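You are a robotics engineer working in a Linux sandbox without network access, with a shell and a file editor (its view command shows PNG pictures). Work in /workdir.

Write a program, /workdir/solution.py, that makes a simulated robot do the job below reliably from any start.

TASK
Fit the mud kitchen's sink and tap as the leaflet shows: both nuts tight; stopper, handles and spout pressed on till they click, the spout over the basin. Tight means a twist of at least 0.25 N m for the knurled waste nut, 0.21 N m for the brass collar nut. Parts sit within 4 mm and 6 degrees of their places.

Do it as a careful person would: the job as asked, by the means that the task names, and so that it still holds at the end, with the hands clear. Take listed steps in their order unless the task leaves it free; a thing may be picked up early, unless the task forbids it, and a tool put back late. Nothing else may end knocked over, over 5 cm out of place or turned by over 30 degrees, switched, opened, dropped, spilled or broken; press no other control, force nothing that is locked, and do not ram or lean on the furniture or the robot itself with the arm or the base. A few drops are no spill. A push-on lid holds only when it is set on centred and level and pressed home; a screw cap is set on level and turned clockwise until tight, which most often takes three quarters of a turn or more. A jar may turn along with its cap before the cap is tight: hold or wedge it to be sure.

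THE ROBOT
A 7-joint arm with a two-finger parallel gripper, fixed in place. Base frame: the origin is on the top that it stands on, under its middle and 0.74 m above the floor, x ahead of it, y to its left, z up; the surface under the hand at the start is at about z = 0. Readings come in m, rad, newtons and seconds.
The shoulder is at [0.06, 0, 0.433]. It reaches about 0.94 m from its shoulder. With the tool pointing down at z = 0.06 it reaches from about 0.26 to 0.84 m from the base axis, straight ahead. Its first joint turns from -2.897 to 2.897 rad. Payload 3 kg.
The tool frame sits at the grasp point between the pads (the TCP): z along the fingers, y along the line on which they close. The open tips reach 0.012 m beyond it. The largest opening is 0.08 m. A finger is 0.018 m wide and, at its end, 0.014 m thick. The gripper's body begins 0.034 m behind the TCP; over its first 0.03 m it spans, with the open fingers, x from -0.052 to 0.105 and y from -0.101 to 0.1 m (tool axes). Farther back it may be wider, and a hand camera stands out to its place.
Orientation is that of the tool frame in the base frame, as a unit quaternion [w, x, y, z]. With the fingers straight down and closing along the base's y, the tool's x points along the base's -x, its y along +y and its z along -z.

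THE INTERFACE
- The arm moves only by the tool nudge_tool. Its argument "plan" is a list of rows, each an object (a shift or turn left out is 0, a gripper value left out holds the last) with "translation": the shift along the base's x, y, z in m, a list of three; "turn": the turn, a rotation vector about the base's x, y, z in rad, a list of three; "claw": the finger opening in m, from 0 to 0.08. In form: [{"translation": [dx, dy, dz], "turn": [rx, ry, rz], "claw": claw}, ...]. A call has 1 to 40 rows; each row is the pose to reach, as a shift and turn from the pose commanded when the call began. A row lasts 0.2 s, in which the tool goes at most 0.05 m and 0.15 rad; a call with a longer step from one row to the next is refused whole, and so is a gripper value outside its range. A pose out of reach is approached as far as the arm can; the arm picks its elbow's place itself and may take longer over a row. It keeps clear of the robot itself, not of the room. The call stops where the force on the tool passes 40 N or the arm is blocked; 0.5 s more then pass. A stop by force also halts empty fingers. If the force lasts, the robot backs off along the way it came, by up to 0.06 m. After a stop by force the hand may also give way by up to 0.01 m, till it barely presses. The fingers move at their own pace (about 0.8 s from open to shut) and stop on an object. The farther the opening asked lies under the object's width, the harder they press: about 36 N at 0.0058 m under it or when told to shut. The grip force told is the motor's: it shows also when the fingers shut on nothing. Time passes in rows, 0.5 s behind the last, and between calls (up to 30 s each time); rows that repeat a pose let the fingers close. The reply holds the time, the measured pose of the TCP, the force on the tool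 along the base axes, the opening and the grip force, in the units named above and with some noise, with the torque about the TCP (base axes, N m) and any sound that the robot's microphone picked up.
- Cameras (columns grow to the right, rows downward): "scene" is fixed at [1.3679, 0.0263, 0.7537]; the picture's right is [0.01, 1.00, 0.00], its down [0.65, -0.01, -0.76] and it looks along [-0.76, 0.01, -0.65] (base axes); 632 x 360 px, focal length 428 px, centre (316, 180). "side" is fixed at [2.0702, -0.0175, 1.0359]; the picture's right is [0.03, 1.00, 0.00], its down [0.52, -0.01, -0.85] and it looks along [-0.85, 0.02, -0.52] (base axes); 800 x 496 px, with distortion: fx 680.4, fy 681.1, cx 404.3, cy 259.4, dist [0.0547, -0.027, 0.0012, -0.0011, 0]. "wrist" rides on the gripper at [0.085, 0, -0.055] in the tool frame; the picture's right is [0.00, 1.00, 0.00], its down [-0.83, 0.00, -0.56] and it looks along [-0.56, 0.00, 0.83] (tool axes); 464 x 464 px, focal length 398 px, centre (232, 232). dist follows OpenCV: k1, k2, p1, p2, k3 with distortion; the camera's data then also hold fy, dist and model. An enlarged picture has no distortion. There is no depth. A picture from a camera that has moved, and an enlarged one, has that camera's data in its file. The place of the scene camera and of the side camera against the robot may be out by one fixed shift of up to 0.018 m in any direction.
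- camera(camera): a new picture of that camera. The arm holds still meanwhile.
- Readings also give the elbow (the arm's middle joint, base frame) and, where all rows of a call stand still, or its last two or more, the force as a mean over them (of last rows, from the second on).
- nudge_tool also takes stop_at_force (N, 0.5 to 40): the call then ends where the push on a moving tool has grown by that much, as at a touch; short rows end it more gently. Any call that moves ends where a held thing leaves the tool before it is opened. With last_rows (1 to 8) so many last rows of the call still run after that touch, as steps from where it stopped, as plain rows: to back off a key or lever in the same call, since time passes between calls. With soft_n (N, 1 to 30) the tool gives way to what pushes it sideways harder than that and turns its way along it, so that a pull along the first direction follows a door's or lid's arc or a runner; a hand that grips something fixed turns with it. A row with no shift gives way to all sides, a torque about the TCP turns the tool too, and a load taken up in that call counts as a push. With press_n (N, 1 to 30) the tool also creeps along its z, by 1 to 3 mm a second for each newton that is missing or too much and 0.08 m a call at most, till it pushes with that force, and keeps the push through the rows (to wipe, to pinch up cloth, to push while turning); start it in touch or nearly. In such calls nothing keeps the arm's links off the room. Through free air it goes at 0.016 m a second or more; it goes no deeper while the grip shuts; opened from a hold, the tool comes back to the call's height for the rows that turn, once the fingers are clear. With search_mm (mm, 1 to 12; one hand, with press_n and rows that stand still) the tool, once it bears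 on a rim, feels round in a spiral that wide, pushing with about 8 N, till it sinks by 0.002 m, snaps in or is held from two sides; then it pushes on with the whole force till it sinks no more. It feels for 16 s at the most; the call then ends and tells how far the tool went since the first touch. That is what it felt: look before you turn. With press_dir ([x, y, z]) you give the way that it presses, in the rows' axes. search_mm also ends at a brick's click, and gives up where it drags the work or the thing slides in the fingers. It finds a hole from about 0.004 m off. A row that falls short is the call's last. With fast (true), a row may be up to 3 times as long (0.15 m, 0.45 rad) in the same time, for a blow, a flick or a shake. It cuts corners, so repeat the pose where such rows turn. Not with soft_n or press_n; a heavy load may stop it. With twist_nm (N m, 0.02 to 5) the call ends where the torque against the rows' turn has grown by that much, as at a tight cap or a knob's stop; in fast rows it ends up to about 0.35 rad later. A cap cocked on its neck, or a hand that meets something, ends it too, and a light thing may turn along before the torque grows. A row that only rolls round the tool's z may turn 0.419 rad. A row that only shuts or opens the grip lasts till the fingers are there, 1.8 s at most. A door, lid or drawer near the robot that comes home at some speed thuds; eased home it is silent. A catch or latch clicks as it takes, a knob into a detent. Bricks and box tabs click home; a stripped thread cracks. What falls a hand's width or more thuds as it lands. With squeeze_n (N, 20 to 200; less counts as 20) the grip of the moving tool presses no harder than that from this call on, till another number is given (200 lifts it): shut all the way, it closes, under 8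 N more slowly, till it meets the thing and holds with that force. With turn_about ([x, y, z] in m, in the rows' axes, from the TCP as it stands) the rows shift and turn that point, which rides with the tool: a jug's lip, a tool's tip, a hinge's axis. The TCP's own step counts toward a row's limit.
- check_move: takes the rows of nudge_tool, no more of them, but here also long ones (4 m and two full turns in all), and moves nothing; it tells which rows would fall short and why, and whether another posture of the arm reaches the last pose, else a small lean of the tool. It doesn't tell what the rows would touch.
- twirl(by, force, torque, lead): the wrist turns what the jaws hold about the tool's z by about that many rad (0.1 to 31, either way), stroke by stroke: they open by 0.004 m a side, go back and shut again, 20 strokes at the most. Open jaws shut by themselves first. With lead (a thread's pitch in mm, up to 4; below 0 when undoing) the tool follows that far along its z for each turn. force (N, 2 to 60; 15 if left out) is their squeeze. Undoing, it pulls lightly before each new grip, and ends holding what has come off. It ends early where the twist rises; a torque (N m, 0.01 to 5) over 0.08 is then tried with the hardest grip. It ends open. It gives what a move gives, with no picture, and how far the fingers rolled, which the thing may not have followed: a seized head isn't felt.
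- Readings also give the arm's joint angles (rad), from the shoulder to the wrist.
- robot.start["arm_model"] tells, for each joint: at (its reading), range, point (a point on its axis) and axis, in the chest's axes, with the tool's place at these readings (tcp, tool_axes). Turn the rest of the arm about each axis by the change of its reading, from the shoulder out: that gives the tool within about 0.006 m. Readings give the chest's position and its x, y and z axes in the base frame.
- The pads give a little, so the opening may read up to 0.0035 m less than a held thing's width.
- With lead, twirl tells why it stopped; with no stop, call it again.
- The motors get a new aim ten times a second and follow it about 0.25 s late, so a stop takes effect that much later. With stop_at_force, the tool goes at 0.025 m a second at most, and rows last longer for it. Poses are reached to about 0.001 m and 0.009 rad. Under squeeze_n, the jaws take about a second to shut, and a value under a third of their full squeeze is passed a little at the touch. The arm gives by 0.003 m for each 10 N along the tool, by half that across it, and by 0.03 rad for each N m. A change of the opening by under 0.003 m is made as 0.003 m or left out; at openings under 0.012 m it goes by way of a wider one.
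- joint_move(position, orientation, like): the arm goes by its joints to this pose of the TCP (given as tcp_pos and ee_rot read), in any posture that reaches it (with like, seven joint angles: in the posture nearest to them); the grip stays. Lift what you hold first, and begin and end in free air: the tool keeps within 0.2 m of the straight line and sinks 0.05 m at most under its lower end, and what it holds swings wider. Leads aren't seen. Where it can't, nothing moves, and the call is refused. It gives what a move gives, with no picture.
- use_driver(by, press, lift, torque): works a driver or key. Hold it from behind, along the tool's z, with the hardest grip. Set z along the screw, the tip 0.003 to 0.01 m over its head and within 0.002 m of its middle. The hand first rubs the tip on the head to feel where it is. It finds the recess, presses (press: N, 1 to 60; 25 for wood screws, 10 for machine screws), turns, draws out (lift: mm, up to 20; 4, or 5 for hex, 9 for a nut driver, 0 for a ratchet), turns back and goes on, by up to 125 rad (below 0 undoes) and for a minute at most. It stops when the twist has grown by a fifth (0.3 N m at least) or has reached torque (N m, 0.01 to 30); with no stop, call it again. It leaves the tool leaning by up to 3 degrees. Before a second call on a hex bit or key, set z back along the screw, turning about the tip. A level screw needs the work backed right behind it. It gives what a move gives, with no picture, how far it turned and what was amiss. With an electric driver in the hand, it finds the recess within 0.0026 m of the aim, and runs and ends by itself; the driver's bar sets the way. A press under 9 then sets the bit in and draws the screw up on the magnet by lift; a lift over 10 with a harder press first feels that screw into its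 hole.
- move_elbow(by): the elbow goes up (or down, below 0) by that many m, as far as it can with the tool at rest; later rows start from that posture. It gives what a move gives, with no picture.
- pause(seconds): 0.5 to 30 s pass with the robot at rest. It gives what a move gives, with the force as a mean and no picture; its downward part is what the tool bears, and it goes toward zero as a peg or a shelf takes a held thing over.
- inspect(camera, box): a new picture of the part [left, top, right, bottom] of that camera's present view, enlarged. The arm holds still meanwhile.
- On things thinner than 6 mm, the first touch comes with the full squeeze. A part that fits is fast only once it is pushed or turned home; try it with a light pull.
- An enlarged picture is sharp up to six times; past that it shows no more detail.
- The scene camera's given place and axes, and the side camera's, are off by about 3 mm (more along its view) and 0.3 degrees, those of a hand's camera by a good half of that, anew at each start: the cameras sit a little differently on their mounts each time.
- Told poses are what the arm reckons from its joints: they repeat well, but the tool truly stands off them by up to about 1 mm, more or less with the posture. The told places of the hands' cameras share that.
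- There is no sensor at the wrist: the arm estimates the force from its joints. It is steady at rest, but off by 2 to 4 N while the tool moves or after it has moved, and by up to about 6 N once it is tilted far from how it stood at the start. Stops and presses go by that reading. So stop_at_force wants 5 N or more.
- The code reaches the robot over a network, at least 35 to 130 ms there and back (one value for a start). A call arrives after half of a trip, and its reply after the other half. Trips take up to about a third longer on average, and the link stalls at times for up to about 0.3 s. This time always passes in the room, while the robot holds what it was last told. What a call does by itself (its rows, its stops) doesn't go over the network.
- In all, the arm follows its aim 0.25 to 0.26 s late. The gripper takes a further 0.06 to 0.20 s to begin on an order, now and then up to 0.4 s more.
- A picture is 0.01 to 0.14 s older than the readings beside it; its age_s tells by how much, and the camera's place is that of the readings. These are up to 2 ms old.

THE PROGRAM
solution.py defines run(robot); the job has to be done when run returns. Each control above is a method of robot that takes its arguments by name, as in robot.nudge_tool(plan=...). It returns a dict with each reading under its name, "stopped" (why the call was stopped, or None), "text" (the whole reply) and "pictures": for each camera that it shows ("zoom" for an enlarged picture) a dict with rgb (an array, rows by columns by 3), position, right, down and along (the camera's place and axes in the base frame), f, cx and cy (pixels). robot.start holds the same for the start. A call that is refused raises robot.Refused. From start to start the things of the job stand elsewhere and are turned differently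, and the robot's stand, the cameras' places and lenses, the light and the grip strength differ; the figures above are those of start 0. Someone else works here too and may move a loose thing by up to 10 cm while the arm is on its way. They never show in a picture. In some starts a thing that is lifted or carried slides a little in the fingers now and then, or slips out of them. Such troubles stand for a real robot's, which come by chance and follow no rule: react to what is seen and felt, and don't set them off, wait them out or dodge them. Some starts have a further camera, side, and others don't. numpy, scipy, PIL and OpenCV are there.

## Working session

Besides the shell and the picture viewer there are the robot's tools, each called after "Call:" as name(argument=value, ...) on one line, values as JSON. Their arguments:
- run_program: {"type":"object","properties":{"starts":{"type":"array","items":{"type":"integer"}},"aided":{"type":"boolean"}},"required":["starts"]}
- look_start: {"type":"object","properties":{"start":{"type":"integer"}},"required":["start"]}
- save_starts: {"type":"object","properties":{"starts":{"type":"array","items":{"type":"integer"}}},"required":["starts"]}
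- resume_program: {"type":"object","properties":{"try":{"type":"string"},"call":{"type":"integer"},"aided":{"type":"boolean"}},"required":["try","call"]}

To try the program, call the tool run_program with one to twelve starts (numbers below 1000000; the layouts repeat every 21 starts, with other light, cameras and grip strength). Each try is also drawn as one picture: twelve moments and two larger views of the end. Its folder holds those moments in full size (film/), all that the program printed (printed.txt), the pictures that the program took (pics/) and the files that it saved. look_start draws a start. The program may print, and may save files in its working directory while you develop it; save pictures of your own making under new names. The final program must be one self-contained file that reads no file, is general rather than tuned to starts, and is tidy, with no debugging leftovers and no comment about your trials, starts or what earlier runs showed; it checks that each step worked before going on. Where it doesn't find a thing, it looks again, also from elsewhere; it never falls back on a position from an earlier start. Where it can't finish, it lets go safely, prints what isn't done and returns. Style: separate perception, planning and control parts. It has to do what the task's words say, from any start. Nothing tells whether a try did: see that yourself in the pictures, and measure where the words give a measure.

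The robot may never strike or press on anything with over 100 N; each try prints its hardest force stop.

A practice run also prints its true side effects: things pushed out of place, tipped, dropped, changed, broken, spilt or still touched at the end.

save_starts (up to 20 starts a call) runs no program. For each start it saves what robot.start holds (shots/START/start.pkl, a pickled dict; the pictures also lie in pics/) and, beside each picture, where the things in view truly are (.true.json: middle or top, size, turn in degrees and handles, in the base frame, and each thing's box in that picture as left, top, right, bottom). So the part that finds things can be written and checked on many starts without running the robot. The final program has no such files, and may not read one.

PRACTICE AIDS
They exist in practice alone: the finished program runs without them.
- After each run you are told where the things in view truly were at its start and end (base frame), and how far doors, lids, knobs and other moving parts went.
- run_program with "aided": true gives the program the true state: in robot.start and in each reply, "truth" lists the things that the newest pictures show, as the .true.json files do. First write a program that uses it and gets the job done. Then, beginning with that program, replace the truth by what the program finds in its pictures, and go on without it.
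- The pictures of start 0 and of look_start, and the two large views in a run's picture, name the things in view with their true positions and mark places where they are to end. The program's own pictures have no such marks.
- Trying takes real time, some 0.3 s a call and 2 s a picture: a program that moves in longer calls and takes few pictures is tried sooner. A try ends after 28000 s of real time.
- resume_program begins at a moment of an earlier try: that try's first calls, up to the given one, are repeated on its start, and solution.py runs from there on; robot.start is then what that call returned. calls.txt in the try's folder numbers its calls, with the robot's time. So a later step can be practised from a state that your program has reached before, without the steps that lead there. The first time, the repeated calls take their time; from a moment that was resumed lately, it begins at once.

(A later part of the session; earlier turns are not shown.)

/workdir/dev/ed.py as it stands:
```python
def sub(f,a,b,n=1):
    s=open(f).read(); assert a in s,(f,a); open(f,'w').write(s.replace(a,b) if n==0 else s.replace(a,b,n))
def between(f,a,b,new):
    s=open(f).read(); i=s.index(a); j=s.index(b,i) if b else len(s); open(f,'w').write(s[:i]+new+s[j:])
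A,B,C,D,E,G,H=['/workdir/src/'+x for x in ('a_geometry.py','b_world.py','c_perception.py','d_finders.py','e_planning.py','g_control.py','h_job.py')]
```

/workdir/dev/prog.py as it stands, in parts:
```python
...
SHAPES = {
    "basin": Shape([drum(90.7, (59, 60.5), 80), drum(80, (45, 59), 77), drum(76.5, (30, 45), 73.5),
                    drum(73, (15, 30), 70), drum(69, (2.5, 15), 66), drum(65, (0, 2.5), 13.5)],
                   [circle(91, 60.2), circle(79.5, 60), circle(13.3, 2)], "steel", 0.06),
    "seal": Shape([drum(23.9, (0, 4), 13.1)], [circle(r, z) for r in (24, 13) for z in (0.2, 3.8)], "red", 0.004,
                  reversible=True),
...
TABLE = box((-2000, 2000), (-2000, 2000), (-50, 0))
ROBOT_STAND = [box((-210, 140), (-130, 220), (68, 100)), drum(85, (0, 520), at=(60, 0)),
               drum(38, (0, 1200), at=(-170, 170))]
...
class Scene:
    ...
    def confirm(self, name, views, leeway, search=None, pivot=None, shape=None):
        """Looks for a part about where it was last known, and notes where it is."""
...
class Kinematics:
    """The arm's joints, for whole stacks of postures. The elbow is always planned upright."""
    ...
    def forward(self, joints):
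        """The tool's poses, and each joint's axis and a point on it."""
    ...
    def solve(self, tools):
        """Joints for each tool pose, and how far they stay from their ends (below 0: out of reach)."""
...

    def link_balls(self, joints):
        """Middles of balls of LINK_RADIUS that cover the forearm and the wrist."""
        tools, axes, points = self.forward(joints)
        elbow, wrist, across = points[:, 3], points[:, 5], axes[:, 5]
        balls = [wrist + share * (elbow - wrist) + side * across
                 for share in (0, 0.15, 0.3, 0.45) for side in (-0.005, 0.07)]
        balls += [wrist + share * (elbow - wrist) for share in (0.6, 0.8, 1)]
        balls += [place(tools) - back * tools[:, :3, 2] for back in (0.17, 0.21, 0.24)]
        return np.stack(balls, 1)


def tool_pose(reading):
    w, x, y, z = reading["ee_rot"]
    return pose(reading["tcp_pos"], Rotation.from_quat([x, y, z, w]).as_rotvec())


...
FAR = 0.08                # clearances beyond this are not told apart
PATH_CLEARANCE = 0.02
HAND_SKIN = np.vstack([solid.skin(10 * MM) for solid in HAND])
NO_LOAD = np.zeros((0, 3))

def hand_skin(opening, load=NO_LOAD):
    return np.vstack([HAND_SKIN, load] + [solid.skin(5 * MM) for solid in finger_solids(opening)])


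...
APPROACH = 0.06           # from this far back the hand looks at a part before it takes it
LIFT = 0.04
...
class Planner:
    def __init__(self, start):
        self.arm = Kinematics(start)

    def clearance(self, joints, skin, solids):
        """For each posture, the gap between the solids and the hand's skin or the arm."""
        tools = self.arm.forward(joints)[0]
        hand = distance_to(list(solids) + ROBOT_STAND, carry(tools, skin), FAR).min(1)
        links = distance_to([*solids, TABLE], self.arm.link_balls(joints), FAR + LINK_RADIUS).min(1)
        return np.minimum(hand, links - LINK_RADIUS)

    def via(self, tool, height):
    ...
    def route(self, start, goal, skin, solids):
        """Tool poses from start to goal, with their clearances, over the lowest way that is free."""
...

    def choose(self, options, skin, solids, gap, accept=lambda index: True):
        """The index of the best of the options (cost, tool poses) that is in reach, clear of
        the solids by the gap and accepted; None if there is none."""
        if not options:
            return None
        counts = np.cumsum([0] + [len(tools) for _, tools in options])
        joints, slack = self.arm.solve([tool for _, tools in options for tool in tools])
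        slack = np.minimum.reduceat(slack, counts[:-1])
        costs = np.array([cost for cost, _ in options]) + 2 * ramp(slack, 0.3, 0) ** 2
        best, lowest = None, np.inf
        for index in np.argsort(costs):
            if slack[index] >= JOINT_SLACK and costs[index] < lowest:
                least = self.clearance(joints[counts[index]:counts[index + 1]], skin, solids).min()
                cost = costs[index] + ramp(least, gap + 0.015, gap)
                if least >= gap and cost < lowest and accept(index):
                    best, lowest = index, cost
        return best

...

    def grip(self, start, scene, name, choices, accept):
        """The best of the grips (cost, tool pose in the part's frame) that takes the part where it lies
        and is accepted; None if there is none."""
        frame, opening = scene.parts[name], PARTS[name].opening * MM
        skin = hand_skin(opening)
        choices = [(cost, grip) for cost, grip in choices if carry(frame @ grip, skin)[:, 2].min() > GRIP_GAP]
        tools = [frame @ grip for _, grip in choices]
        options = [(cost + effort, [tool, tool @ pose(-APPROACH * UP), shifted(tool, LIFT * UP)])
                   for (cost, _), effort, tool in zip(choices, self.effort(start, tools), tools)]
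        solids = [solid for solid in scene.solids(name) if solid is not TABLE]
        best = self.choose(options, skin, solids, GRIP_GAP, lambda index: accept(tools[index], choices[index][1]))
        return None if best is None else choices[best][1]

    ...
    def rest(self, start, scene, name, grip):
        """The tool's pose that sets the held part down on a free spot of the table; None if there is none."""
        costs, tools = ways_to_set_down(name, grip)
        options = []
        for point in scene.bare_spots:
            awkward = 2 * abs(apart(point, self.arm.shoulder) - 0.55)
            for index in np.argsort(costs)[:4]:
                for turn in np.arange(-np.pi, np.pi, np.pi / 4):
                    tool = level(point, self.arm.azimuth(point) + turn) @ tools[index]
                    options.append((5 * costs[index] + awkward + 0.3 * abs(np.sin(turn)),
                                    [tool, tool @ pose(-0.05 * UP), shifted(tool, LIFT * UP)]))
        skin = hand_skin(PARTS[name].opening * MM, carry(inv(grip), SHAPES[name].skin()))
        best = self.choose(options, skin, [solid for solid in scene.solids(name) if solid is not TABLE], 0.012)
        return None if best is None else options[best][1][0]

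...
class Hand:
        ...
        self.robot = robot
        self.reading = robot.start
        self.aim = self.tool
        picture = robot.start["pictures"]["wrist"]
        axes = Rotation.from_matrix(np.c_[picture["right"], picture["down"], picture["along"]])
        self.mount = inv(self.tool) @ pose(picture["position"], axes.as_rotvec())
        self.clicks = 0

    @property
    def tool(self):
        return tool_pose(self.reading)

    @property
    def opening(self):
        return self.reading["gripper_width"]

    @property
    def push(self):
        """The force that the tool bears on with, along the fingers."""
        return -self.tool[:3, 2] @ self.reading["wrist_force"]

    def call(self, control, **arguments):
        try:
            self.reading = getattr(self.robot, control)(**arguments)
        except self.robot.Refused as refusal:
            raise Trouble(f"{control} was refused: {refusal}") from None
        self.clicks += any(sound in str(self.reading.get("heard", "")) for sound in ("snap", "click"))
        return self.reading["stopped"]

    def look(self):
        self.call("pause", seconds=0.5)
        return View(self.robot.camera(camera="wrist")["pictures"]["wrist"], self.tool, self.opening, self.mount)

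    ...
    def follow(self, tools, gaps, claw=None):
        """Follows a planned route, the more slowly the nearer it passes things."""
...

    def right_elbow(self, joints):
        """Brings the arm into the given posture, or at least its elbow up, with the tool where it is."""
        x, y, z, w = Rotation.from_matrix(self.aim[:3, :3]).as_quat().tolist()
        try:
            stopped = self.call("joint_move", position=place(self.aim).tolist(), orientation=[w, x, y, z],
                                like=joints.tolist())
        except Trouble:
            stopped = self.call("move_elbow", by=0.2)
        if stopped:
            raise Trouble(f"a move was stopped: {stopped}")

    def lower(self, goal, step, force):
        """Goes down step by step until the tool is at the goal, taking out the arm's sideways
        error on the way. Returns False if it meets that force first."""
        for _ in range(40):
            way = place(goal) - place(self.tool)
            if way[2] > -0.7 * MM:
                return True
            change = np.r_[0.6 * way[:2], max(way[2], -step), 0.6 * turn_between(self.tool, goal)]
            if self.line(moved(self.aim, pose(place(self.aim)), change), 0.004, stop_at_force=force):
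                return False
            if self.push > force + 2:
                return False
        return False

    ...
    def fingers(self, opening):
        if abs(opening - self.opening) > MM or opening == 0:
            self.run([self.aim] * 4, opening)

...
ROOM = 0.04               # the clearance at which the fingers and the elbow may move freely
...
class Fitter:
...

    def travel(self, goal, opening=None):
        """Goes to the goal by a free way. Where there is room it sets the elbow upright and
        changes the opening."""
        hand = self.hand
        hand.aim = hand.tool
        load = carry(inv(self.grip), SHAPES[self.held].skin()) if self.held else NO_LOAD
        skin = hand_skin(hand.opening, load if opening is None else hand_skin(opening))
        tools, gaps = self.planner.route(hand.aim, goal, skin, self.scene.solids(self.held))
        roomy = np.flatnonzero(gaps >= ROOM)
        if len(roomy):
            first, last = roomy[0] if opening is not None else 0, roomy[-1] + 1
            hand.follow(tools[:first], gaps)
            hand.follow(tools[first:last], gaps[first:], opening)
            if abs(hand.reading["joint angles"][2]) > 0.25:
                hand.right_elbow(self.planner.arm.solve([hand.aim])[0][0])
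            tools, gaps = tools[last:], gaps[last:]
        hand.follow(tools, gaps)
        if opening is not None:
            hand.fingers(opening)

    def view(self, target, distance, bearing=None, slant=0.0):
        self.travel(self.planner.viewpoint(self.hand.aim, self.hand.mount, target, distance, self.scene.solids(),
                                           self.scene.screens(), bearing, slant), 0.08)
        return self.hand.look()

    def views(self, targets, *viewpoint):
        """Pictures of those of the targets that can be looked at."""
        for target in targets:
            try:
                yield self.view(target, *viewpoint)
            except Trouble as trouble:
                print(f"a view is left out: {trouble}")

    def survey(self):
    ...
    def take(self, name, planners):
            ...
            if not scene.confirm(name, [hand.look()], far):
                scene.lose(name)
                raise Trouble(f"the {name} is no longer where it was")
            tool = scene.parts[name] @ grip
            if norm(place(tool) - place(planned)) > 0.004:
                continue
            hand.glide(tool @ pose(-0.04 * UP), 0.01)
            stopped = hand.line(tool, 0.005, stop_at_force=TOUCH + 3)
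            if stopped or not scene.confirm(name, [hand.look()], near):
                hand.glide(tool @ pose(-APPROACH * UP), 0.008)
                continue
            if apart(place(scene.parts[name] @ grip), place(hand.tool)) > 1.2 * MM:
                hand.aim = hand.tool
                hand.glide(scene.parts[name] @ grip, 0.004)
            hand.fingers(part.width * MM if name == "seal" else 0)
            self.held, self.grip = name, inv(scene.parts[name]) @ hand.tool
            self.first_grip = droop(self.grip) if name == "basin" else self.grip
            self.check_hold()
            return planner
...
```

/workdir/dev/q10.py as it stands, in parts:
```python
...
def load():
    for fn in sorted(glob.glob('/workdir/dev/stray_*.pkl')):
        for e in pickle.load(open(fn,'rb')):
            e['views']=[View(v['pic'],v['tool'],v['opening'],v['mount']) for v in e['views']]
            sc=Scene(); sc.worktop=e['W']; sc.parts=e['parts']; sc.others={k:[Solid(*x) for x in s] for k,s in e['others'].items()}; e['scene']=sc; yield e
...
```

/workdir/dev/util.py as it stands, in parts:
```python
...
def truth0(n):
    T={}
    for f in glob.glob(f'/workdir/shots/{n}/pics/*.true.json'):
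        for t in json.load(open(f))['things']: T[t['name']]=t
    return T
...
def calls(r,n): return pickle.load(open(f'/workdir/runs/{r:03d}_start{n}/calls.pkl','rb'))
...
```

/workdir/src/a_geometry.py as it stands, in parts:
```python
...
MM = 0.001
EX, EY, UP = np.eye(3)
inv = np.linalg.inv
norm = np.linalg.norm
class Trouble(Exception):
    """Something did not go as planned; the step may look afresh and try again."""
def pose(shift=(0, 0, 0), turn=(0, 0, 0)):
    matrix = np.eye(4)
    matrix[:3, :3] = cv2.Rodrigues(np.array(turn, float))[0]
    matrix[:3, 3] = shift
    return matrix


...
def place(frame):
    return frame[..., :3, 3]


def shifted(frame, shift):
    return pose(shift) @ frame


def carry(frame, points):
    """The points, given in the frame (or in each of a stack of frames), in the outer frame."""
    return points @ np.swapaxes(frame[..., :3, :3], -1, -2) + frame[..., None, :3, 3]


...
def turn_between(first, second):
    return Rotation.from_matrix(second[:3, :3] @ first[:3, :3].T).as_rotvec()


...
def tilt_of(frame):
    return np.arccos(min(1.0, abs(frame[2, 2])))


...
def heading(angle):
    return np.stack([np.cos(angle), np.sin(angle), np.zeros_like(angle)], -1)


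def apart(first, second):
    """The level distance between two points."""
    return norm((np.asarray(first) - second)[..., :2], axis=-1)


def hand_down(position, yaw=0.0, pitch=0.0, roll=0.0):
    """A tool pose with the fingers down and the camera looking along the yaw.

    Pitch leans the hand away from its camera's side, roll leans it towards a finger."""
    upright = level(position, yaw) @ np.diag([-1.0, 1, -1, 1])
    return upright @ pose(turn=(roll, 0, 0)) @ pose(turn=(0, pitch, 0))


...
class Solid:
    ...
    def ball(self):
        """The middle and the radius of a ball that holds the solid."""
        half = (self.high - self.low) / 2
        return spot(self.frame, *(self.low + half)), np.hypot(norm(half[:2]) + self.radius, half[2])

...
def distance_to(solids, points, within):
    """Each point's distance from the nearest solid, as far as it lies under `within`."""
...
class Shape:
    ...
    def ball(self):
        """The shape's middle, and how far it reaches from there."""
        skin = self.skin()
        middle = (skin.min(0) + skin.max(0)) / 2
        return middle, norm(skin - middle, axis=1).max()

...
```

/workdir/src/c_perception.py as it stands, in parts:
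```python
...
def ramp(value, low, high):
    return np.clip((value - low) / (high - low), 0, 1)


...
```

```bash
cd /workdir/dev; python - <<'E'
from util import *
d=calls(43,1); prev=None
np.set_printoptions(precision=2,suppress=True,linewidth=200)
for i,(n,k,r) in enumerate(d['calls'][:75]):
    if i>=28 and isinstance(r,dict) and 'joint angles' in r and n!='pause' and n!='camera':
        T=tool_pose(r); K=Kinematics(d['start']); print(i+1,n[:6],len(k.get('plan',[])),np.array(r['joint angles']),'plan',K.solve([T])[0][0],np.array(r['tcp_pos']),'tilt %.2f'%tilt_of(T), 'OOR' if 'out of reach' in r['text'] else '')
E
```

```text
30 nudge_ 7 [-0.72  0.17 -0.12  2.35  0.04  0.58 -3.24] plan [-0.84  0.16  0.    2.35  0.01  0.57 -3.21] [ 0.41 -0.39  0.26] tilt 0.05 
33 nudge_ 21 [-0.53  0.02 -0.26  2.53  0.04  0.59 -0.69] plan [-0.79  0.02  0.    2.53  0.03  0.59 -0.69] [ 0.38 -0.33  0.27] tilt 0.02 
34 nudge_ 12 [-0.53 -0.06 -0.24  2.63  0.03  0.6   0.77] plan [-0.77 -0.06  0.    2.63  0.05  0.6   0.75] [ 0.36 -0.29  0.26] tilt 0.05 
37 nudge_ 10 [-0.41  0.32  0.06  2.79  1.66  0.26 -0.14] plan [-0.35  0.32  0.    2.79  1.66  0.28 -0.13] [ 0.31 -0.12  0.1 ] tilt 0.28 
38 nudge_ 3 [-0.38  0.39  0.09  2.81  1.96  0.18 -0.33] plan [-0.28  0.38  0.    2.81  1.94  0.22 -0.29] [ 0.27 -0.1   0.09] tilt 0.20 
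41 nudge_ 2 [-0.33  0.48  0.04  2.75  2.08  0.21 -0.45] plan [-0.27  0.47  0.    2.76  2.06  0.23 -0.41] [ 0.27 -0.09  0.07] tilt 0.20 
42 nudge_ 8 [-0.24  0.64 -0.03  2.65  2.23  0.28 -0.58] plan [-0.28  0.64  0.    2.65  2.24  0.26 -0.61] [ 0.27 -0.09  0.03] tilt 0.21 
45 nudge_ 4 [-0.24  0.64 -0.03  2.66  2.23  0.28 -0.58] plan [-0.28  0.64  0.    2.65  2.24  0.26 -0.61] [ 0.27 -0.09  0.03] tilt 0.21 
46 nudge_ 5 [-0.32  0.48  0.06  2.75  2.11  0.2  -0.45] plan [-0.24  0.47  0.    2.76  2.08  0.23 -0.4 ] [ 0.27 -0.09  0.07] tilt 0.20 
49 nudge_ 5 [-0.44  0.28  0.12  2.75  1.35  0.28  0.27] plan [-0.31  0.28  0.    2.74  1.38  0.31  0.25] [ 0.36 -0.12  0.12] tilt 0.31 
50 nudge_ 6 [ 0.19  0.43 -0.25  2.57  2.3  -0.05 -0.39] plan [-0.58  0.34  0.    2.66 -1.99  0.07 -2.92] [ 0.36 -0.12  0.12] tilt 0.18 
51 nudge_ 4 [ 0.18  0.43 -0.24  2.57  2.3  -0.05 -0.39] plan [-0.58  0.34  0.    2.66 -1.99  0.07 -2.92] [ 0.36 -0.12  0.12] tilt 0.18 
52 nudge_ 5 [ 0.18  0.43 -0.24  2.57  2.3  -0.05 -0.39] plan [-0.58  0.34  0.    2.66 -1.99  0.07 -2.92] [ 0.36 -0.12  0.12] tilt 0.18 
53 nudge_ 9 [-0.17  0.29  0.1   2.61  2.23 -0.21 -0.37] plan [-0.6   0.15  0.    2.82 -1.52  0.06 -3.42] [ 0.36 -0.12  0.16] tilt 0.18 
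56 nudge_ 24 [ 0.84  0.53 -0.92  2.25  2.86 -0.57  0.67] plan [-0.23 -0.1   0.    2.73 -1.03  0.65 -2.05] [ 0.43 -0.13  0.26] tilt 0.57 OOR
57 nudge_ 19 [ 0.7   0.53 -0.89  2.18  2.88 -0.57  0.64] plan [-0.31 -0.06  0.    2.67 -1.03  0.61 -2.04] [ 0.44 -0.17  0.26] tilt 0.54 OOR
58 nudge_ 17 [ 0.7   0.53 -0.92  2.19  2.88 -0.57  0.73] plan [-0.35 -0.08  0.    2.68 -1.04  0.62 -1.96] [ 0.44 -0.18  0.27] tilt 0.56 OOR
59 nudge_ 11 [ 0.74  0.53 -0.94  2.2   2.88 -0.57  0.78] plan [-0.34 -0.09  0.    2.69 -1.05  0.63 -1.9 ] [ 0.44 -0.18  0.27] tilt 0.57 OOR
60 nudge_ 16 [ 0.64  0.52 -0.9   2.15  2.88 -0.57  0.76] plan [-0.38 -0.06  0.    2.65 -1.04  0.6  -1.92] [ 0.45 -0.19  0.27] tilt 0.55 OOR
61 nudge_ 25 [ 0.56  0.51 -0.86  2.12  2.88 -0.57  0.74] plan [-0.42 -0.04  0.    2.62 -1.03  0.57 -1.94] [ 0.45 -0.21  0.27] tilt 0.54 OOR
62 nudge_ 21 [ 0.57  0.52 -0.87  2.12  2.88 -0.57  0.78] plan [-0.42 -0.05  0.    2.63 -1.03  0.58 -1.9 ] [ 0.45 -0.21  0.27] tilt 0.54 OOR
63 nudge_ 9 [ 0.65  0.51 -0.91  2.13  2.87 -0.57  0.86] plan [-0.38 -0.07  0.    2.64 -1.04  0.59 -1.82] [ 0.45 -0.2   0.28] tilt 0.55 OOR
64 nudge_ 14 [ 0.69  0.51 -0.92  2.14  2.87 -0.57  0.9 ] plan [-0.35 -0.08  0.    2.65 -1.04  0.59 -1.78] [ 0.46 -0.19  0.28] tilt 0.56 OOR
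65 nudge_ 8 [ 0.71  0.48 -0.94  2.15  2.85 -0.57  0.91] plan [-0.36 -0.11  0.    2.65 -1.03  0.59 -1.8 ] [ 0.46 -0.19  0.29] tilt 0.56 OOR
66 nudge_ 10 [ 0.75  0.5  -0.97  2.16  2.86 -0.57  0.97] plan [-0.35 -0.12  0.    2.66 -1.04  0.61 -1.73] [ 0.45 -0.18  0.29] tilt 0.57 OOR
67 nudge_ 17 [ 0.59  0.49 -0.92  2.08  2.88 -0.57  0.92] plan [-0.43 -0.07  0.    2.6  -1.03  0.56 -1.76] [ 0.47 -0.22  0.3 ] tilt 0.56 OOR
68 nudge_ 12 [ 0.59  0.5  -0.94  2.1   2.88 -0.57  0.97] plan [-0.45 -0.08  0.    2.61 -1.04  0.58 -1.71] [ 0.46 -0.23  0.3 ] tilt 0.57 OOR
69 nudge_ 8 [ 0.62  0.5  -0.95  2.1   2.88 -0.57  0.99] plan [-0.45 -0.09  0.    2.61 -1.04  0.58 -1.68] [ 0.46 -0.23  0.3 ] tilt 0.57 OOR
70 nudge_ 14 [ 0.5   0.49 -0.89  2.05  2.88 -0.58  0.96] plan [-0.48 -0.06  0.    2.57 -1.02  0.55 -1.72] [ 0.47 -0.25  0.3 ] tilt 0.56 OOR
71 nudge_ 22 [ 0.42  0.48 -0.85  2.02  2.88 -0.57  0.94] plan [-0.53 -0.03  0.    2.54 -1.02  0.52 -1.74] [ 0.47 -0.27  0.3 ] tilt 0.55 OOR
72 nudge_ 19 [ 0.43  0.48 -0.86  2.03  2.88 -0.57  0.98] plan [-0.53 -0.04  0.    2.55 -1.02  0.53 -1.7 ] [ 0.46 -0.26  0.3 ] tilt 0.55 OOR
73 nudge_ 10 [ 0.52  0.48 -0.9   2.05  2.86 -0.57  1.05] plan [-0.48 -0.06  0.    2.57 -1.03  0.54 -1.63] [ 0.47 -0.24  0.31] tilt 0.56 OOR
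74 nudge_ 14 [ 0.55  0.48 -0.9   2.05  2.87 -0.57  1.09] plan [-0.46 -0.07  0.    2.57 -1.03  0.55 -1.59] [ 0.47 -0.23  0.31] tilt 0.57 OOR
75 nudge_ 8 [ 0.58  0.46 -0.93  2.07  2.84 -0.57  1.1 ] plan [-0.46 -0.09  0.    2.58 -1.02  0.55 -1.61] [ 0.47 -0.23  0.31] tilt 0.57 OOR
```

```bash
cd /workdir/dev; grep -l "truth0" *.py; tail -n +40 util.py; python - <<'E'
from util import *
T=truth0(12)
for k,t in T.items(): print(k,{a:b for a,b in t.items() if a in('centre','yaw','size','foot_top_z')})
E
grep -n "robot's body" ../runs/043_start12/say.txt | head -3 | cut -c1-400
```

```text
n10.py
n11.py
n5.py
n6.py
n8.py
n9.py
p2.py
p3.py
p4.py
p7.py
plan_all.py
q5.py
util.py
        if isinstance(rep,Exception): continue
        if 'tcp_pos' in rep: last=rep
        for cam,p in rep.get('pictures',{}).items():
            if cam in('wrist','zoom'): v=View(p,tool_pose(last),last['gripper_width'],M); v.n=i+1; out.append(v)
    return out
small steel basin {'centre': [0.767, 0.463, 0.031], 'size': [0.182, 0.182, 0.061], 'yaw': 166.0, 'foot_top_z': [0.0, 0.061]}
red waste seal {'centre': [0.661, 0.203, 0.018], 'size': [0.048, 0.048, 0.004], 'yaw': 179.0, 'foot_top_z': [0.016, 0.02]}
black tap gasket {'centre': [0.096, 0.305, 0.023], 'size': [0.16, 0.038, 0.005], 'yaw': 176.0, 'foot_top_z': [0.02, 0.025]}
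chrome tap bridge {'centre': [0.095, 0.399, 0.01], 'size': [0.16, 0.038, 0.02], 'yaw': -175.0, 'foot_top_z': [0.0, 0.02]}
knurled waste nut {'centre': [0.794, 0.271, 0.009], 'size': [0.046, 0.046, 0.018], 'yaw': 157.0, 'foot_top_z': [0.0, 0.018]}
black sink stopper {'centre': [0.802, 0.164, 0.015], 'size': [0.034, 0.034, 0.029], 'yaw': -173.0, 'foot_top_z': [0.0, 0.029]}
brass collar nut {'centre': [0.196, 0.556, 0.007], 'size': [0.032, 0.032, 0.013], 'yaw': -150.0, 'foot_top_z': [0.0, 0.013]}
red tap handle {'centre': [0.22, 0.472, 0.013], 'size': [0.044, 0.044, 0.026], 'yaw': 146.0, 'foot_top_z': [0.0, 0.026]}
blue tap handle {'centre': [0.011, 0.513, 0.013], 'size': [0.044, 0.044, 0.026], 'yaw': -134.0, 'foot_top_z': [0.0, 0.026]}
swan neck spout {'centre': [0.034, 0.26, 0.069], 'size': [0.024, 0.107, 0.116], 'yaw': 86.0, 'foot_top_z': [0.01, 0.128]}
leaflet {'centre': [0.415, 0.017, 0.133], 'size': [0.42, 0.193, 0.265], 'yaw': -174.0, 'foot_top_z': [0.0, 0.265]}
ribbed seal rest {'centre': [0.661, 0.203, 0.008], 'size': [0.08, 0.06, 0.016], 'yaw': 179.0, 'foot_top_z': [0.0, 0.016]}
28:   32 nudge 9 {'stop_at_force': 10} t79 [163.4 299.9  51.6] F [1.6, -1.1, 0.9] w 0.056 q3 0.37 q5 1.22 out of reach, approached as far as the arm can: row 5 (row 5: the arm would meet the robot's body; short by 0.007 m and 0.0 rad)
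33:   38 nudge 9 {'stop_at_force': 10} t86 [164.2 299.5  55.4] F [0.0, 1.2, 0.1] w 0.056 q3 0.36 q5 1.26 out of reach, approached as far as the arm can: row 4 (row 4: the arm would meet the robot's body; short by 0.006 m and 0.0 rad)
38:   44 nudge 9 {'stop_at_force': 10} t93 [164.3 298.9  50.8] F [-1.1, -0.2, 1.1] w 0.056 q3 0.39 q5 1.27 out of reach, approached as far as the arm can: row 5 (row 5: the arm would meet the robot's body; short by 0.006 m and 0.0 rad)
```

```bash
cd /workdir/dev; cat p7.py | head -40; python - <<'E'
import json
d=json.load(open('/workdir/shots/13/pics/000_scene.true.json')); print(d.keys()); print([ (k,v) for k,v in d.items() if k!='things']); print(d['things'][0])
E
grep -h "^\* [0-9]* W" ../runs/04*/say.txt
```

```text
from util import *
N=pickle.load(open('/workdir/runs/031_start6/notes.pkl','rb')); W,M=[e for e in N if e[1]=='calib'][0][2:]
Vs={v.n:v for v in views(31,6,M)}
V0=views(30,0,np.load('mount0.npy')); T0=true_pose(truth0(0),'seal')
for R,I in ((24,13),(23.6,13),(23.3,13),(23.3,12.7),(23,12.7)):
    sh=Shape([drum(R-.1, (0, 4), I+.1)], [circle(r, z) for r in (R, I) for z in (0.2, 3.8)], "red", 0.004)
    print(R,I)
    T=level((0.2884,-0.5908,0.0155))
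    for v,T in [(Vs[76],T),(Vs[80],T),(V0[16],T0),(V0[18],T0),(Vs[102],W@level((0,0,.044)))]:
        F,s=fit(sh,T,[v],[.003,.003,.005,0,0,0],search=(.003,.003,.009,0,0,0),screens=WORKTOP.solids_at(W)); print('  %.2f'%s,(place(F)-place(T)*(1,1,0))*1e3,end='')
    print()
dict_keys(['time_s', 'things'])
[('time_s', 0.0)]
{'name': 'small steel basin', 'centre': [0.745, 0.461, 0.031], 'size': [0.182, 0.182, 0.061], 'yaw': 158.0, 'tilt': 0, 'foot_top_z': [0.0, 0.061], 'box': [208, 130, 269, 178]}
* 36 W [ 434.5 -349.3    0.8] [-0.029 -0.111  0.002] mount [ 85.9  -0.5 -56. ]
* 34 W [ 434.  -350.     1.5] [ 0.05  -0.061 -0.075] mount [ 85.6   3.  -57.2]
* 31 W [624.8 -10.8  -0.7] [ 0.038 -0.029 45.006] mount [ 85.   -0.6 -56.3]
* 35 W [ 432.9 -400.5    0.7] [-0.057  0.019 -0.026] mount [ 86.9  -0.7 -55.8]
* 36 W [ 434.2 -349.3    0.3] [-0.038 -0.099  0.011] mount [ 85.8  -0.5 -55.7]
* 31 W [624.7 -10.9  -0.5] [ 0.008 -0.007 45.085] mount [ 84.8   0.1 -56.8]
* 31 W [554.3  59.6  -0.5] [ 0.026 -0.021 45.046] mount [ 84.9   0.9 -53.2]
* 32 W [554.9  59.6  -2.1] [-0.013 -0.077 45.015] mount [ 86.8   0.6 -54.4]
* 27 W [450.5 433.7   1. ] [-0.018 -0.079 89.944] mount [ 81.9   2.3 -54.8]
* 28 W [450.5 434.2  -0.3] [ 0.023 -0.156 90.033] mount [ 84.9   0.8 -55.8]
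* 31 W [624.9 -11.   -1.2] [-0.044  0.032 45.141] mount [ 84.8  -0.4 -56.2]
* 32 W [554.8  59.5  -1.3] [ 0.04  -0.062 44.991] mount [ 87.    0.8 -55.1]
* 26 W [449.9 434.2   0.1] [ 0.096 -0.095 89.928] mount [ 88.5  -1.4 -57.4]
* 34 W [ 433.8 -349.4    0.1] [ 0.062 -0.008  0.045] mount [ 85.1  -1.6 -55.5]
* 36 W [ 434.3 -349.2   -0. ] [-0.019 -0.174  0.12 ] mount [ 86.2  -0.4 -54.3]
* 26 W [450.4 433.3   0. ] [ 0.031 -0.076 89.912] mount [ 82.9  -1.1 -56.5]
```

```bash
cd /workdir/dev; python - <<'E'
from util import *
for n in range(20):
    T=truth0(n); g=lambda k:(T[k]['centre'][:2],T[k]['yaw']) if k in T else None
    print(n,len(T),g('leaflet'),g('black tap gasket'),g('small steel basin'),g('black sink stopper'))
E
for d in ../runs/0{27,38,40,41,42,43}_start*; do echo $d $(grep -h -m1 "^\* [0-9]* W" $d/say.txt); done 2>/dev/null | cut -c1-90
```

```text
0 11 None ([0.225, 0.234], 144.0) ([0.781, -0.14], 110.0) ([0.641, -0.425], 119.0)
1 13 ([0.081, -0.482], 100.0) ([0.291, -0.041], 70.0) ([0.472, -0.658], 96.0) ([0.179, -0.765], 66.0)
2 10 None ([0.31, -0.025], 89.0) ([0.455, -0.698], 82.0) ([0.266, -0.779], 58.0)
3 11 None ([0.302, 0.146], 140.0) ([0.859, -0.238], 123.0) ([0.795, -0.41], 138.0)
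4 11 ([0.074, -0.39], 91.0) ([0.294, -0.072], 87.0) ([0.441, -0.761], 92.0) ([0.262, -0.725], 89.0)
5 11 None ([0.276, 0.191], 137.0) ([0.809, -0.123], 140.0) ([0.834, -0.338], 131.0)
6 12 ([0.065, -0.417], 100.0) ([0.292, -0.055], 82.0) ([0.474, -0.654], 86.0) ([0.333, -0.673], 124.0)
7 11 None ([0.271, 0.175], 134.0) ([0.793, -0.162], 151.0) ([0.672, -0.403], 102.0)
8 12 ([0.451, 0.082], -167.0) ([0.097, 0.321], -179.0) ([0.763, 0.454], 166.0) ([0.777, 0.169], -147.0)
9 12 ([0.06, -0.384], 77.0) ([0.3, -0.027], 74.0) ([0.455, -0.648], 69.0) ([0.301, -0.777], 90.0)
10 10 None ([0.23, 0.203], -141.0) ([0.784, 0.43], -172.0) ([0.784, 0.272], -180.0)
11 11 None ([0.138, 0.319], -178.0) ([0.741, 0.462], 179.0) ([0.856, 0.213], 179.0)
12 12 ([0.415, 0.017], -174.0) ([0.096, 0.305], 176.0) ([0.767, 0.463], 166.0) ([0.802, 0.164], -173.0)
13 11 None ([0.158, 0.32], 172.0) ([0.745, 0.461], 158.0) ([0.853, 0.192], -176.0)
14 11 ([0.447, 0.048], -170.0) ([0.099, 0.305], 179.0) ([0.792, 0.426], 180.0) ([0.781, 0.283], -146.0)
15 13 ([0.33, -0.233], 132.0) ([0.297, 0.131], 143.0) ([0.881, -0.267], 146.0) ([0.71, -0.333], 129.0)
16 10 None ([0.321, -0.051], 95.0) ([0.436, -0.708], 102.0) ([0.202, -0.727], 84.0)
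17 11 ([0.59, -0.145], 178.0) ([0.303, 0.068], 167.0) ([0.86, 0.315], 179.0) ([0.803, 0.089], -173.0)
18 12 ([0.119, -0.392], 89.0) ([0.278, -0.048], 61.0) ([0.446, -0.655], 81.0) ([0.235, -0.793], 127.0)
19 11 None ([0.309, -0.066], 100.0) ([0.447, -0.714], 91.0) ([0.204, -0.789], 93.0)
../runs/027_start0
../runs/027_start1
../runs/027_start2
../runs/027_start3
../runs/027_start4
../runs/027_start5
../runs/027_start6
../runs/027_start7
../runs/027_start8
../runs/027_start9
../runs/038_start0 W0.npy W6.npy build.sh c6.npy dbg.py e1.py e2.py e3.py e4.py e5.py e6.p
../runs/038_start6 W0.npy W6.npy build.sh c6.npy dbg.py e1.py e2.py e3.py e4.py e5.py e6.p
../runs/040_start1 W0.npy W6.npy build.sh c6.npy dbg.py e1.py e2.py e3.py e4.py e5.py e6.p
../runs/040_start2 W0.npy W6.npy build.sh c6.npy dbg.py e1.py e2.py e3.py e4.py e5.py e6.p
../runs/040_start3 W0.npy W6.npy build.sh c6.npy dbg.py e1.py e2.py e3.py e4.py e5.py e6.p
../runs/040_start4 W0.npy W6.npy build.sh c6.npy dbg.py e1.py e2.py e3.py e4.py e5.py e6.p
../runs/041_start1 W0.npy W6.npy build.sh c6.npy dbg.py e1.py e2.py e3.py e4.py e5.py e6.p
../runs/041_start3 W0.npy W6.npy build.sh c6.npy dbg.py e1.py e2.py e3.py e4.py e5.py e6.p
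../runs/041_start5 W0.npy W6.npy build.sh c6.npy dbg.py e1.py e2.py e3.py e4.py e5.py e6.p
../runs/041_start7 W0.npy W6.npy build.sh c6.npy dbg.py e1.py e2.py e3.py e4.py e5.py e6.p
../runs/042_start10 W0.npy W6.npy build.sh c6.npy dbg.py e1.py e2.py e3.py e4.py e5.py e6.
../runs/042_start11 W0.npy W6.npy build.sh c6.npy dbg.py e1.py e2.py e3.py e4.py e5.py e6.
../runs/042_start3 W0.npy W6.npy build.sh c6.npy dbg.py e1.py e2.py e3.py e4.py e5.py e6.p
../runs/042_start7 W0.npy W6.npy build.sh c6.npy dbg.py e1.py e2.py e3.py e4.py e5.py e6.p
../runs/042_start8 W0.npy W6.npy build.sh c6.npy dbg.py e1.py e2.py e3.py e4.py e5.py e6.p
../runs/042_start9 W0.npy W6.npy build.sh c6.npy dbg.py e1.py e2.py e3.py e4.py e5.py e6.p
../runs/043_start1 W0.npy W6.npy build.sh c6.npy dbg.py e1.py e2.py e3.py e4.py e5.py e6.p
../runs/043_start12 W0.npy W6.npy build.sh c6.npy dbg.py e1.py e2.py e3.py e4.py e5.py e6.
```

```bash
cd /workdir/dev; python - <<'E'
from ed import *
sub(E,'''PATH_CLEARANCE = 0.02
''','''PATH_CLEARANCE = 0.02
STAND_MARGIN = 0.01       # the robot will not come nearer to its own stand
''')
sub(E,'''        self.arm = Kinematics(start)

    def clearance(self, joints, skin, solids):
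        """For each posture, the gap between the solids and the hand's skin or the arm."""
        tools = self.arm.forward(joints)[0]
        hand = distance_to(list(solids) + ROBOT_STAND, carry(tools, skin), FAR).min(1)
        links''','''        self.arm = Kinematics(start)
        self.shunned = []         # tool poses that the hand did not get to

    def clearance(self, joints, skin, solids):
        """For each posture, the gap between the solids and the hand's skin or the arm."""
        points = carry(self.arm.forward(joints)[0], skin)
        hand = np.minimum(distance_to(solids, points, FAR),
                          distance_to(ROBOT_STAND, points, FAR + STAND_MARGIN) - STAND_MARGIN).min(1)
        links''')
sub(E,'''    def choose(self, options''','''    def ways_to_unwind(self, joints, skin, solids):
        """High postures with a plain wrist that the joints have a free straight way to, the nearest first."""
        azimuth = self.arm.azimuth(place(self.arm.forward(joints[None])[0][0]))
        tools = [hand_down(self.arm.shoulder * (1, 1, 0) + radius * heading(azimuth) + height * UP, azimuth + turn)
                 for radius in (0.45, 0.55) for height in (0.32, 0.42) for turn in np.arange(-2, 3.5, 0.75)]
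        goals, slack = self.arm.solve(tools)
        for index in np.argsort(norm(goals - joints, axis=1)):
            gaps = self.clearance(np.linspace(joints, goals[index], 60), skin, solids)
            if slack[index] > 0.2 and gaps.min() >= min(gaps[0] - MM, PATH_CLEARANCE):
                yield tools[index], goals[index]

    def choose(self, options''')
sub(E,'''        costs = np.array([cost for cost, _ in options]) + 2 * ramp(slack, 0.3, 0) ** 2
''','''        twist = np.maximum.reduceat(np.abs(joints[:, 4]), counts[:-1])
        costs = np.array([cost for cost, _ in options]) + 2 * ramp(slack, 0.3, 0) ** 2 + 1.5 * ramp(twist, 1.1, 1.7)
''')
sub(E,'''        options = [(cost + effort, [tool, tool @ pose(-APPROACH * UP), shifted(tool, LIFT * UP)])
                   for (cost, _), effort, tool in zip(choices, self.effort(start, tools), tools)]
''','''        options = [(cost + effort + 4 * self.failures_at(tool),
                    [tool, tool @ pose(-APPROACH * UP), shifted(tool, LIFT * UP)])
                   for (cost, _), effort, tool in zip(choices, self.effort(start, tools), tools)]
''')
sub(E,'''    def grip(self, start, scene''','''    def failures_at(self, tool):
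        return sum(norm(place(tool) - place(other)) < 0.015 and norm(turn_between(tool, other)) < 0.3
                   for other in self.shunned)

    def grip(self, start, scene''')
sub(E,'''        options = []
        for point in scene.bare_spots:
            awkward = 2 * abs(apart(point, self.arm.shoulder) - 0.55)
''','''        solids, radius = [solid for solid in scene.solids(name) if solid is not TABLE], SHAPES[name].ball[1]
        options = []
        for point, room in zip(scene.bare_spots, distance_to(solids, np.array(scene.bare_spots), 0.2)):
            awkward = 2 * abs(apart(point, self.arm.shoulder) - 0.55) + 2 * ramp(room, radius + 0.04, radius)
''')
sub(E,'''        best = self.choose(options, skin, [solid for solid in scene.solids(name) if solid is not TABLE], 0.012)
''','''        best = self.choose(options, skin, solids, 0.012)
''')
sub(E,'''    def link_balls(self''','''    def is_wound(self, joints):
        """Whether the wrist has flipped over on the way and run into its ends."""
        return abs(joints[4]) > np.pi / 2 and (joints[5] < -0.3 or abs(joints[4]) > self.limits[4, 1] - 0.1)

    def link_balls(self''')

sub(G,'''    @property
    def opening(self):''','''    @property
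    def joints(self):
        return np.array(self.reading["joint angles"])

    @property
    def opening(self):''')
between(G,'    def right_elbow','    def lower','''    def swing(self, goal, joints):
        """Goes by the joints to the goal, into the given posture. Returns False if the robot declines."""
        x, y, z, w = Rotation.from_matrix(goal[:3, :3]).as_quat().tolist()
        try:
            stopped = self.call("joint_move", position=place(goal).tolist(), orientation=[w, x, y, z],
                                like=joints.tolist())
        except Trouble:
            return False
        self.aim = self.tool if stopped else goal
        if stopped:
            raise Trouble(f"a move was stopped: {stopped}")
        return True

    def right_elbow(self, joints):
        """Brings the arm into the given posture, or at least its elbow up, with the tool where it is."""
        if not self.swing(self.aim, joints):
            self.call("move_elbow", by=0.2)

''')
between(H,'    def travel(','    def view(','''    def travel(self, goal, opening=None):
        """Goes to the goal by a free way, and changes the opening where there is room."""
        hand, planner = self.hand, self.planner
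        load = carry(inv(self.grip), SHAPES[self.held].skin()) if self.held else NO_LOAD
        skin = hand_skin(hand.opening, load if opening is None else hand_skin(opening))
        solids = self.scene.solids(self.held)
        try:
            self.take_route(goal, opening, skin, solids)
        except Trouble:
            if not planner.arm.is_wound(hand.joints):
                raise
            if not any(hand.swing(*way) for way in planner.ways_to_unwind(hand.joints, skin, solids)):
                raise Trouble("the wrist is wound up") from None
            self.take_route(goal, opening, skin, solids)

    def take_route(self, goal, opening, skin, solids):
        """The elbow drifts aside on long ways; it is set upright at the last roomy place."""
        hand = self.hand
        hand.aim = hand.tool
        tools, gaps = self.planner.route(hand.aim, goal, skin, solids)
        roomy = np.flatnonzero(gaps >= ROOM)
        if len(roomy):
            first, last = roomy[0] if opening is not None else 0, roomy[-1] + 1
            hand.follow(tools[:first], gaps)
            hand.follow(tools[first:last], gaps[first:], opening)
            if abs(hand.joints[2]) > 0.25:
                hand.right_elbow(self.planner.arm.solve([hand.aim])[0][0])
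            tools, gaps = tools[last:], gaps[last:]
        hand.follow(tools, gaps)
        if opening is not None:
            hand.fingers(opening)

''')
sub(H,'''            if stopped or not scene.confirm(name, [hand.look()], near):
''','''            if stopped or not scene.confirm(name, [hand.look()], near):
                self.planner.shunned.append(tool)
''')
E
cd /workdir; sed -n 1,234p src/c_perception.py
```

```text
# ======================================================================================
# Perception
# ======================================================================================

def ramp(value, low, high):
    return np.clip((value - low) / (high - low), 0, 1)


class View:
    """A wrist picture with the tool's pose; `mount` is the camera's pose on the tool."""

    def __init__(self, picture, tool, opening, mount):
        self.rgb = picture["rgb"]
        self.focal, self.centre = picture["f"], np.array([picture["cx"], picture["cy"]])
        self.tool, self.opening, self.camera = tool, opening, tool @ mount
        self.size = np.array(self.rgb.shape[1::-1])
        self.tone = cv2.GaussianBlur(np.log(self.rgb.astype(np.float32) + 25), (0, 0), 0.7)

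    def project(self, points, camera=None):
        camera = self.camera if camera is None else camera
        local = (points - place(camera)) @ camera[:3, :3]
        return self.centre + self.focal * local[..., :2] / np.maximum(local[..., 2:], MM)

    def holds(self, pixels, border=3):
        return ((pixels > border) & (pixels < self.size - border)).all(-1)

    def on_level(self, pixels, height):
        """The points at that height which the pixels show."""
        rays = np.insert((pixels - self.centre) / self.focal, 2, 1, axis=-1) @ self.camera[:3, :3].T
        return place(self.camera) + rays * (height - self.camera[2, 3]) / np.minimum(rays[..., 2:], -0.1)

    def pixel_size(self, points):
        return norm(points - place(self.camera), axis=-1) / self.focal

    @staticmethod
    def sample(image, pixels):
        """The image's values at a two-dimensional array of pixel places."""
        return cv2.remap(image, (pixels - 0.5).astype(np.float32), None, cv2.INTER_LINEAR,
                         borderMode=cv2.BORDER_REPLICATE)

    def sees(self, points, solids):
        """Which of the points lie in the picture and are not hidden by solids or fingers."""
        rays = unit(place(self.camera) - points)
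        steps = np.r_[0.5, np.arange(2, 30, 2), np.arange(30, 150, 4)] * MM
        way = points[:, None] + steps[:, None] * rays[:, None]
        hidden = (distance_to(solids, way, MM) < -0.2 * MM).any(1)
        pixels = self.project(points)
        return self.holds(pixels) & ~hidden & (self.sample(self.finger_mask(), pixels[None])[0] < 0.1)

    def covered(self, solids, frame):
        """The pixels that the solids of a thing at that pose cover."""
        mask = np.zeros(self.rgb.shape[:2], np.uint8)
        for solid in solids:
            corners = carry(frame, solid.corners())
            if carry(inv(self.camera), corners)[:, 2].min() > 0:
                cv2.fillConvexPoly(mask, cv2.convexHull(self.project(corners).clip(-9000, 9000).astype(np.int32)), 1)
        return cv2.dilate(mask, np.ones((5, 5))) > 0

    def foreign(self, things):
        """How much each pixel differs from the usual tone of the known thing that it shows, from 0 to 1."""
        tone = self.tone - 0.85 * self.tone.mean(-1, keepdims=True)
        result, left = np.ones(tone.shape[:2], np.float32), np.ones(tone.shape[:2], bool)
        for solids in sorted(things, key=lambda solids: -max(solid.corners()[:, 2].max() for solid in solids)):
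            area = self.covered(solids, pose()) & left
            if area.any():
                result[area] = ramp(norm(tone[area] - np.median(tone[area], 0), axis=1), 0.1, 0.22)
                left &= ~area
        return result

    def finger_mask(self):
        return self.covered(finger_solids(self.opening), self.tool).astype(np.float32)

    def colour(self, name):
        """How well each pixel matches the named colour, from 0 to 1."""
        rgb = cv2.GaussianBlur(self.rgb.astype(np.float32), (0, 0), 0.6) + 8
        red, blue = np.log(rgb[..., 0] / rgb[..., 1]), np.log(rgb[..., 2] / rgb[..., 1])
        bright = rgb.max(-1)
        plain = ramp(red, -0.42, -0.22) * ramp(red, 0.4, 0.2) * ramp(np.abs(blue), 0.36, 0.2)
        return {
            "red": lambda: ramp(red, 0.45, 0.7),
            "blue": lambda: ramp(blue, 0.22, 0.42),
            "brass": lambda: ramp(blue, -0.2, -0.55) * ramp(red, 0.65, 0.45),
            "steel": lambda: plain * ramp(bright, 45, 75),
            "black": lambda: ramp(red, -0.45, -0.25) * ramp(red, 0.45, 0.25) * ramp(bright, 85, 60),
            "no table": lambda: 1 - self.colour("table"),
            "table": lambda: ramp(red, -0.2, -0.4) * ramp(blue, 0.36, 0.22),
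        }[name]().astype(np.float32)


class Outline:
    """The edges of a shape that one view shows, when the shape stands about at a pose."""

    def __init__(self, shape, frame, view, screens=()):
        rows = np.vstack(shape.edges)
        points, ways, tube = rows[:, :3], rows[:, 3:6], rows[:, 6:]
        side = tube * unit(np.cross(ways, points - place(inv(frame) @ view.camera)))
        both = tube[:, 0] > 0
        points = np.vstack([points + side, (points - side)[both]])
        ways = np.vstack([ways, ways[both]])
        seen = view.sees(carry(frame, points), shape.solids_at(frame) + list(screens))
        self.view, self.points, self.ways = view, points[seen], ways[seen]

    def __len__(self):
        return len(self.points)

    def pixels(self, frame):
        return self.view.project(carry(frame, self.points))

    def normals(self, frame):
        along = unit(self.view.project(carry(frame, self.points + 0.1 * MM * self.ways)) - self.pixels(frame))
        return along[..., ::-1] * (-1, 1)

    def strength(self, frames, gap):
        """How clearly each point lies on an edge (0 to 1), for each of a stack of poses."""
        pixels, normals = self.pixels(frames), gap * self.normals(frames)
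        step = norm(self.view.sample(self.view.tone, pixels + normals)
                    - self.view.sample(self.view.tone, pixels - normals), axis=-1)
        return step ** 2 / (step ** 2 + EDGE_STEP ** 2)

    def match(self, frame, reach):
        """For each point the best edge within `reach` pixels: its place, normal and weight."""
        pixels, normals = self.pixels(frame), self.normals(frame)
        offsets = np.arange(-reach - 2, reach + 2.1, 0.5)
        profile = self.view.sample(self.view.tone, pixels[:, None] + offsets[:, None] * normals[:, None])
        slope = 6 * norm(gaussian_filter1d(profile, 1.2, axis=1, order=1, mode="nearest"), axis=-1)
        peaks = (slope[:, 1:-1] > slope[:, :-2]) & (slope[:, 1:-1] >= slope[:, 2:])
        merit = peaks * np.sqrt(slope[:, 1:-1]) * np.exp(-(offsets[1:-1] / reach) ** 2)
        rows, best = np.arange(len(self)), merit.argmax(1) + 1
        left, peak, right = (slope[rows, best + k] for k in (-1, 0, 1))
        offset = offsets[best] + (0.25 * (left - right) / np.minimum(left - 2 * peak + right, -1e-6)).clip(-0.5, 0.5)
        weight = peaks[rows, best - 1] * peak ** 2 / (peak ** 2 + EDGE_STEP ** 2)
        return pixels + offset[:, None] * normals, normals, weight


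EDGE_STEP = 0.15          # the change of log colour across an edge that counts as half clear
DOUBT = 0.04              # a pose away from the expected one has to fit better by this much


def outlines_of(shape, frame, views, screens=()):
    return [outline for view in views if len(outline := Outline(shape, frame, view, screens)) >= 12]


def moved(frame, pivot, change):
    """The frame after a shift and a turn (six numbers) in the pivot's axes, about its origin."""
    return pivot @ pose(change[:3], change[3:]) @ inv(pivot) @ frame


def refine(shape, frame, views, leeway, pivot, screens=(), reaches=(6, 4, 2.5, 2)):
    """Draws the shape's edges onto the pictures' edges.

    `leeway` says how far it may well shift and turn in the pivot's axes. Returns the pose
    and the share of its edges that the pictures bear out."""
    leeway = np.asarray(leeway, float)
    free = np.flatnonzero(leeway)
    scaled, support = np.zeros(len(free)), 0.0

    def frame_at(values):
        change = np.zeros(6)
        change[free] = values * leeway[free]
        return moved(frame, pivot, change)

    outlines = outlines_of(shape, frame, views, screens)
    if not outlines:
        return frame, 0.0
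    for reach in reaches:
        found = [outline.match(frame_at(scaled), reach) for outline in outlines]
        targets, normals, weights = (np.concatenate(column) for column in zip(*found))

        def misses(values):
            pixels = np.concatenate([outline.pixels(frame_at(values)) for outline in outlines])
            return ((pixels - targets) * normals).sum(1)

        slopes = np.array([(misses(scaled + 0.01 * e) - misses(scaled)) / 0.01 for e in np.eye(len(free))])
        for _ in range(3):
            miss = misses(scaled)
            trust = weights / (1 + (miss / (0.4 * reach)) ** 2) ** 2 * 30 * len(outlines) / len(miss)
            scaled = scaled - np.linalg.solve((slopes * trust) @ slopes.T + np.eye(len(free)),
                                              (slopes * trust) @ miss + scaled)
        support = np.mean(weights * ramp(np.abs(misses(scaled)), 2.5, 1.2))
    return frame_at(scaled), support


def climb(merit, frames, pivot, spread, shares, tries=50):
    """Moves each of the poses uphill by random steps about the pivot, which is given in their frame.

    The steps are the spread times one share after another. Returns the poses, the best first."""
    random, rows = np.random.default_rng(0), np.arange(len(frames))
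    for share in shares:
        steps = random.normal(size=(tries, 6)) * spread * share
        steps[0] = 0
        tried = frames[:, None] @ (pivot @ poses(steps) @ inv(pivot))
        merits = merit(tried.reshape(-1, 4, 4), share).reshape(-1, tries)
        frames = tried[rows, merits.argmax(1)]
    return frames[np.argsort(-merits.max(1))]


def distinct(frames, alike, count):
    """The first few of the poses of which no two are alike."""
    chosen = []
    for frame in frames:
        if not any(alike(frame, other) for other in chosen):
            chosen.append(frame)
        if len(chosen) == count:
            break
    return np.array(chosen)


def fit(shape, frame, views, leeway, pivot=None, screens=(), search=None):
    """Like `refine`, after a search among the poses out to `search` either way."""
    pivot = level(place(frame), yaw_of(frame)) if pivot is None else pivot
    search = np.asarray(leeway if search is None else search, float)
    outlines = outlines_of(shape, frame, views, screens)
    if not outlines:
        return frame, 0.0
    points = outlines[0].points
    pixel = outlines[0].view.pixel_size(carry(frame, points.mean(0)))[0]
    frames = pivot @ poses(np.random.default_rng(0).uniform(-search, search, (2000, 6))) @ inv(pivot) @ frame
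    span = np.median(norm(outlines[0].pixels(frames) - outlines[0].pixels(frame), axis=-1))

    def merit(stack, share):
        return sum(outline.strength(stack, np.clip(share * span, 1.2, 5)).mean(1) for outline in outlines)

    def alike(first, second):
        return norm(carry(first, points) - carry(second, points), axis=1).mean() < 2 * pixel

    frames = distinct(frames[np.argsort(-merit(frames, 0.2))], alike, 12)
    frames = climb(merit, frames, inv(frame) @ pivot, search, np.geomspace(0.2, 0.02, 8))
    unmoved, support = refine(shape, frame, views, leeway, pivot, screens, (3, 2.5, 2))
    results = [refine(shape, start, views, leeway, pivot, screens, (3, 2.5, 2))
               for start in distinct(frames, alike, 4)]
    best, most = max(results, key=lambda result: result[1])
    return (unmoved, support) if most < support + DOUBT else refine(shape, best, views, leeway, pivot, screens, (2.5, 2))
```

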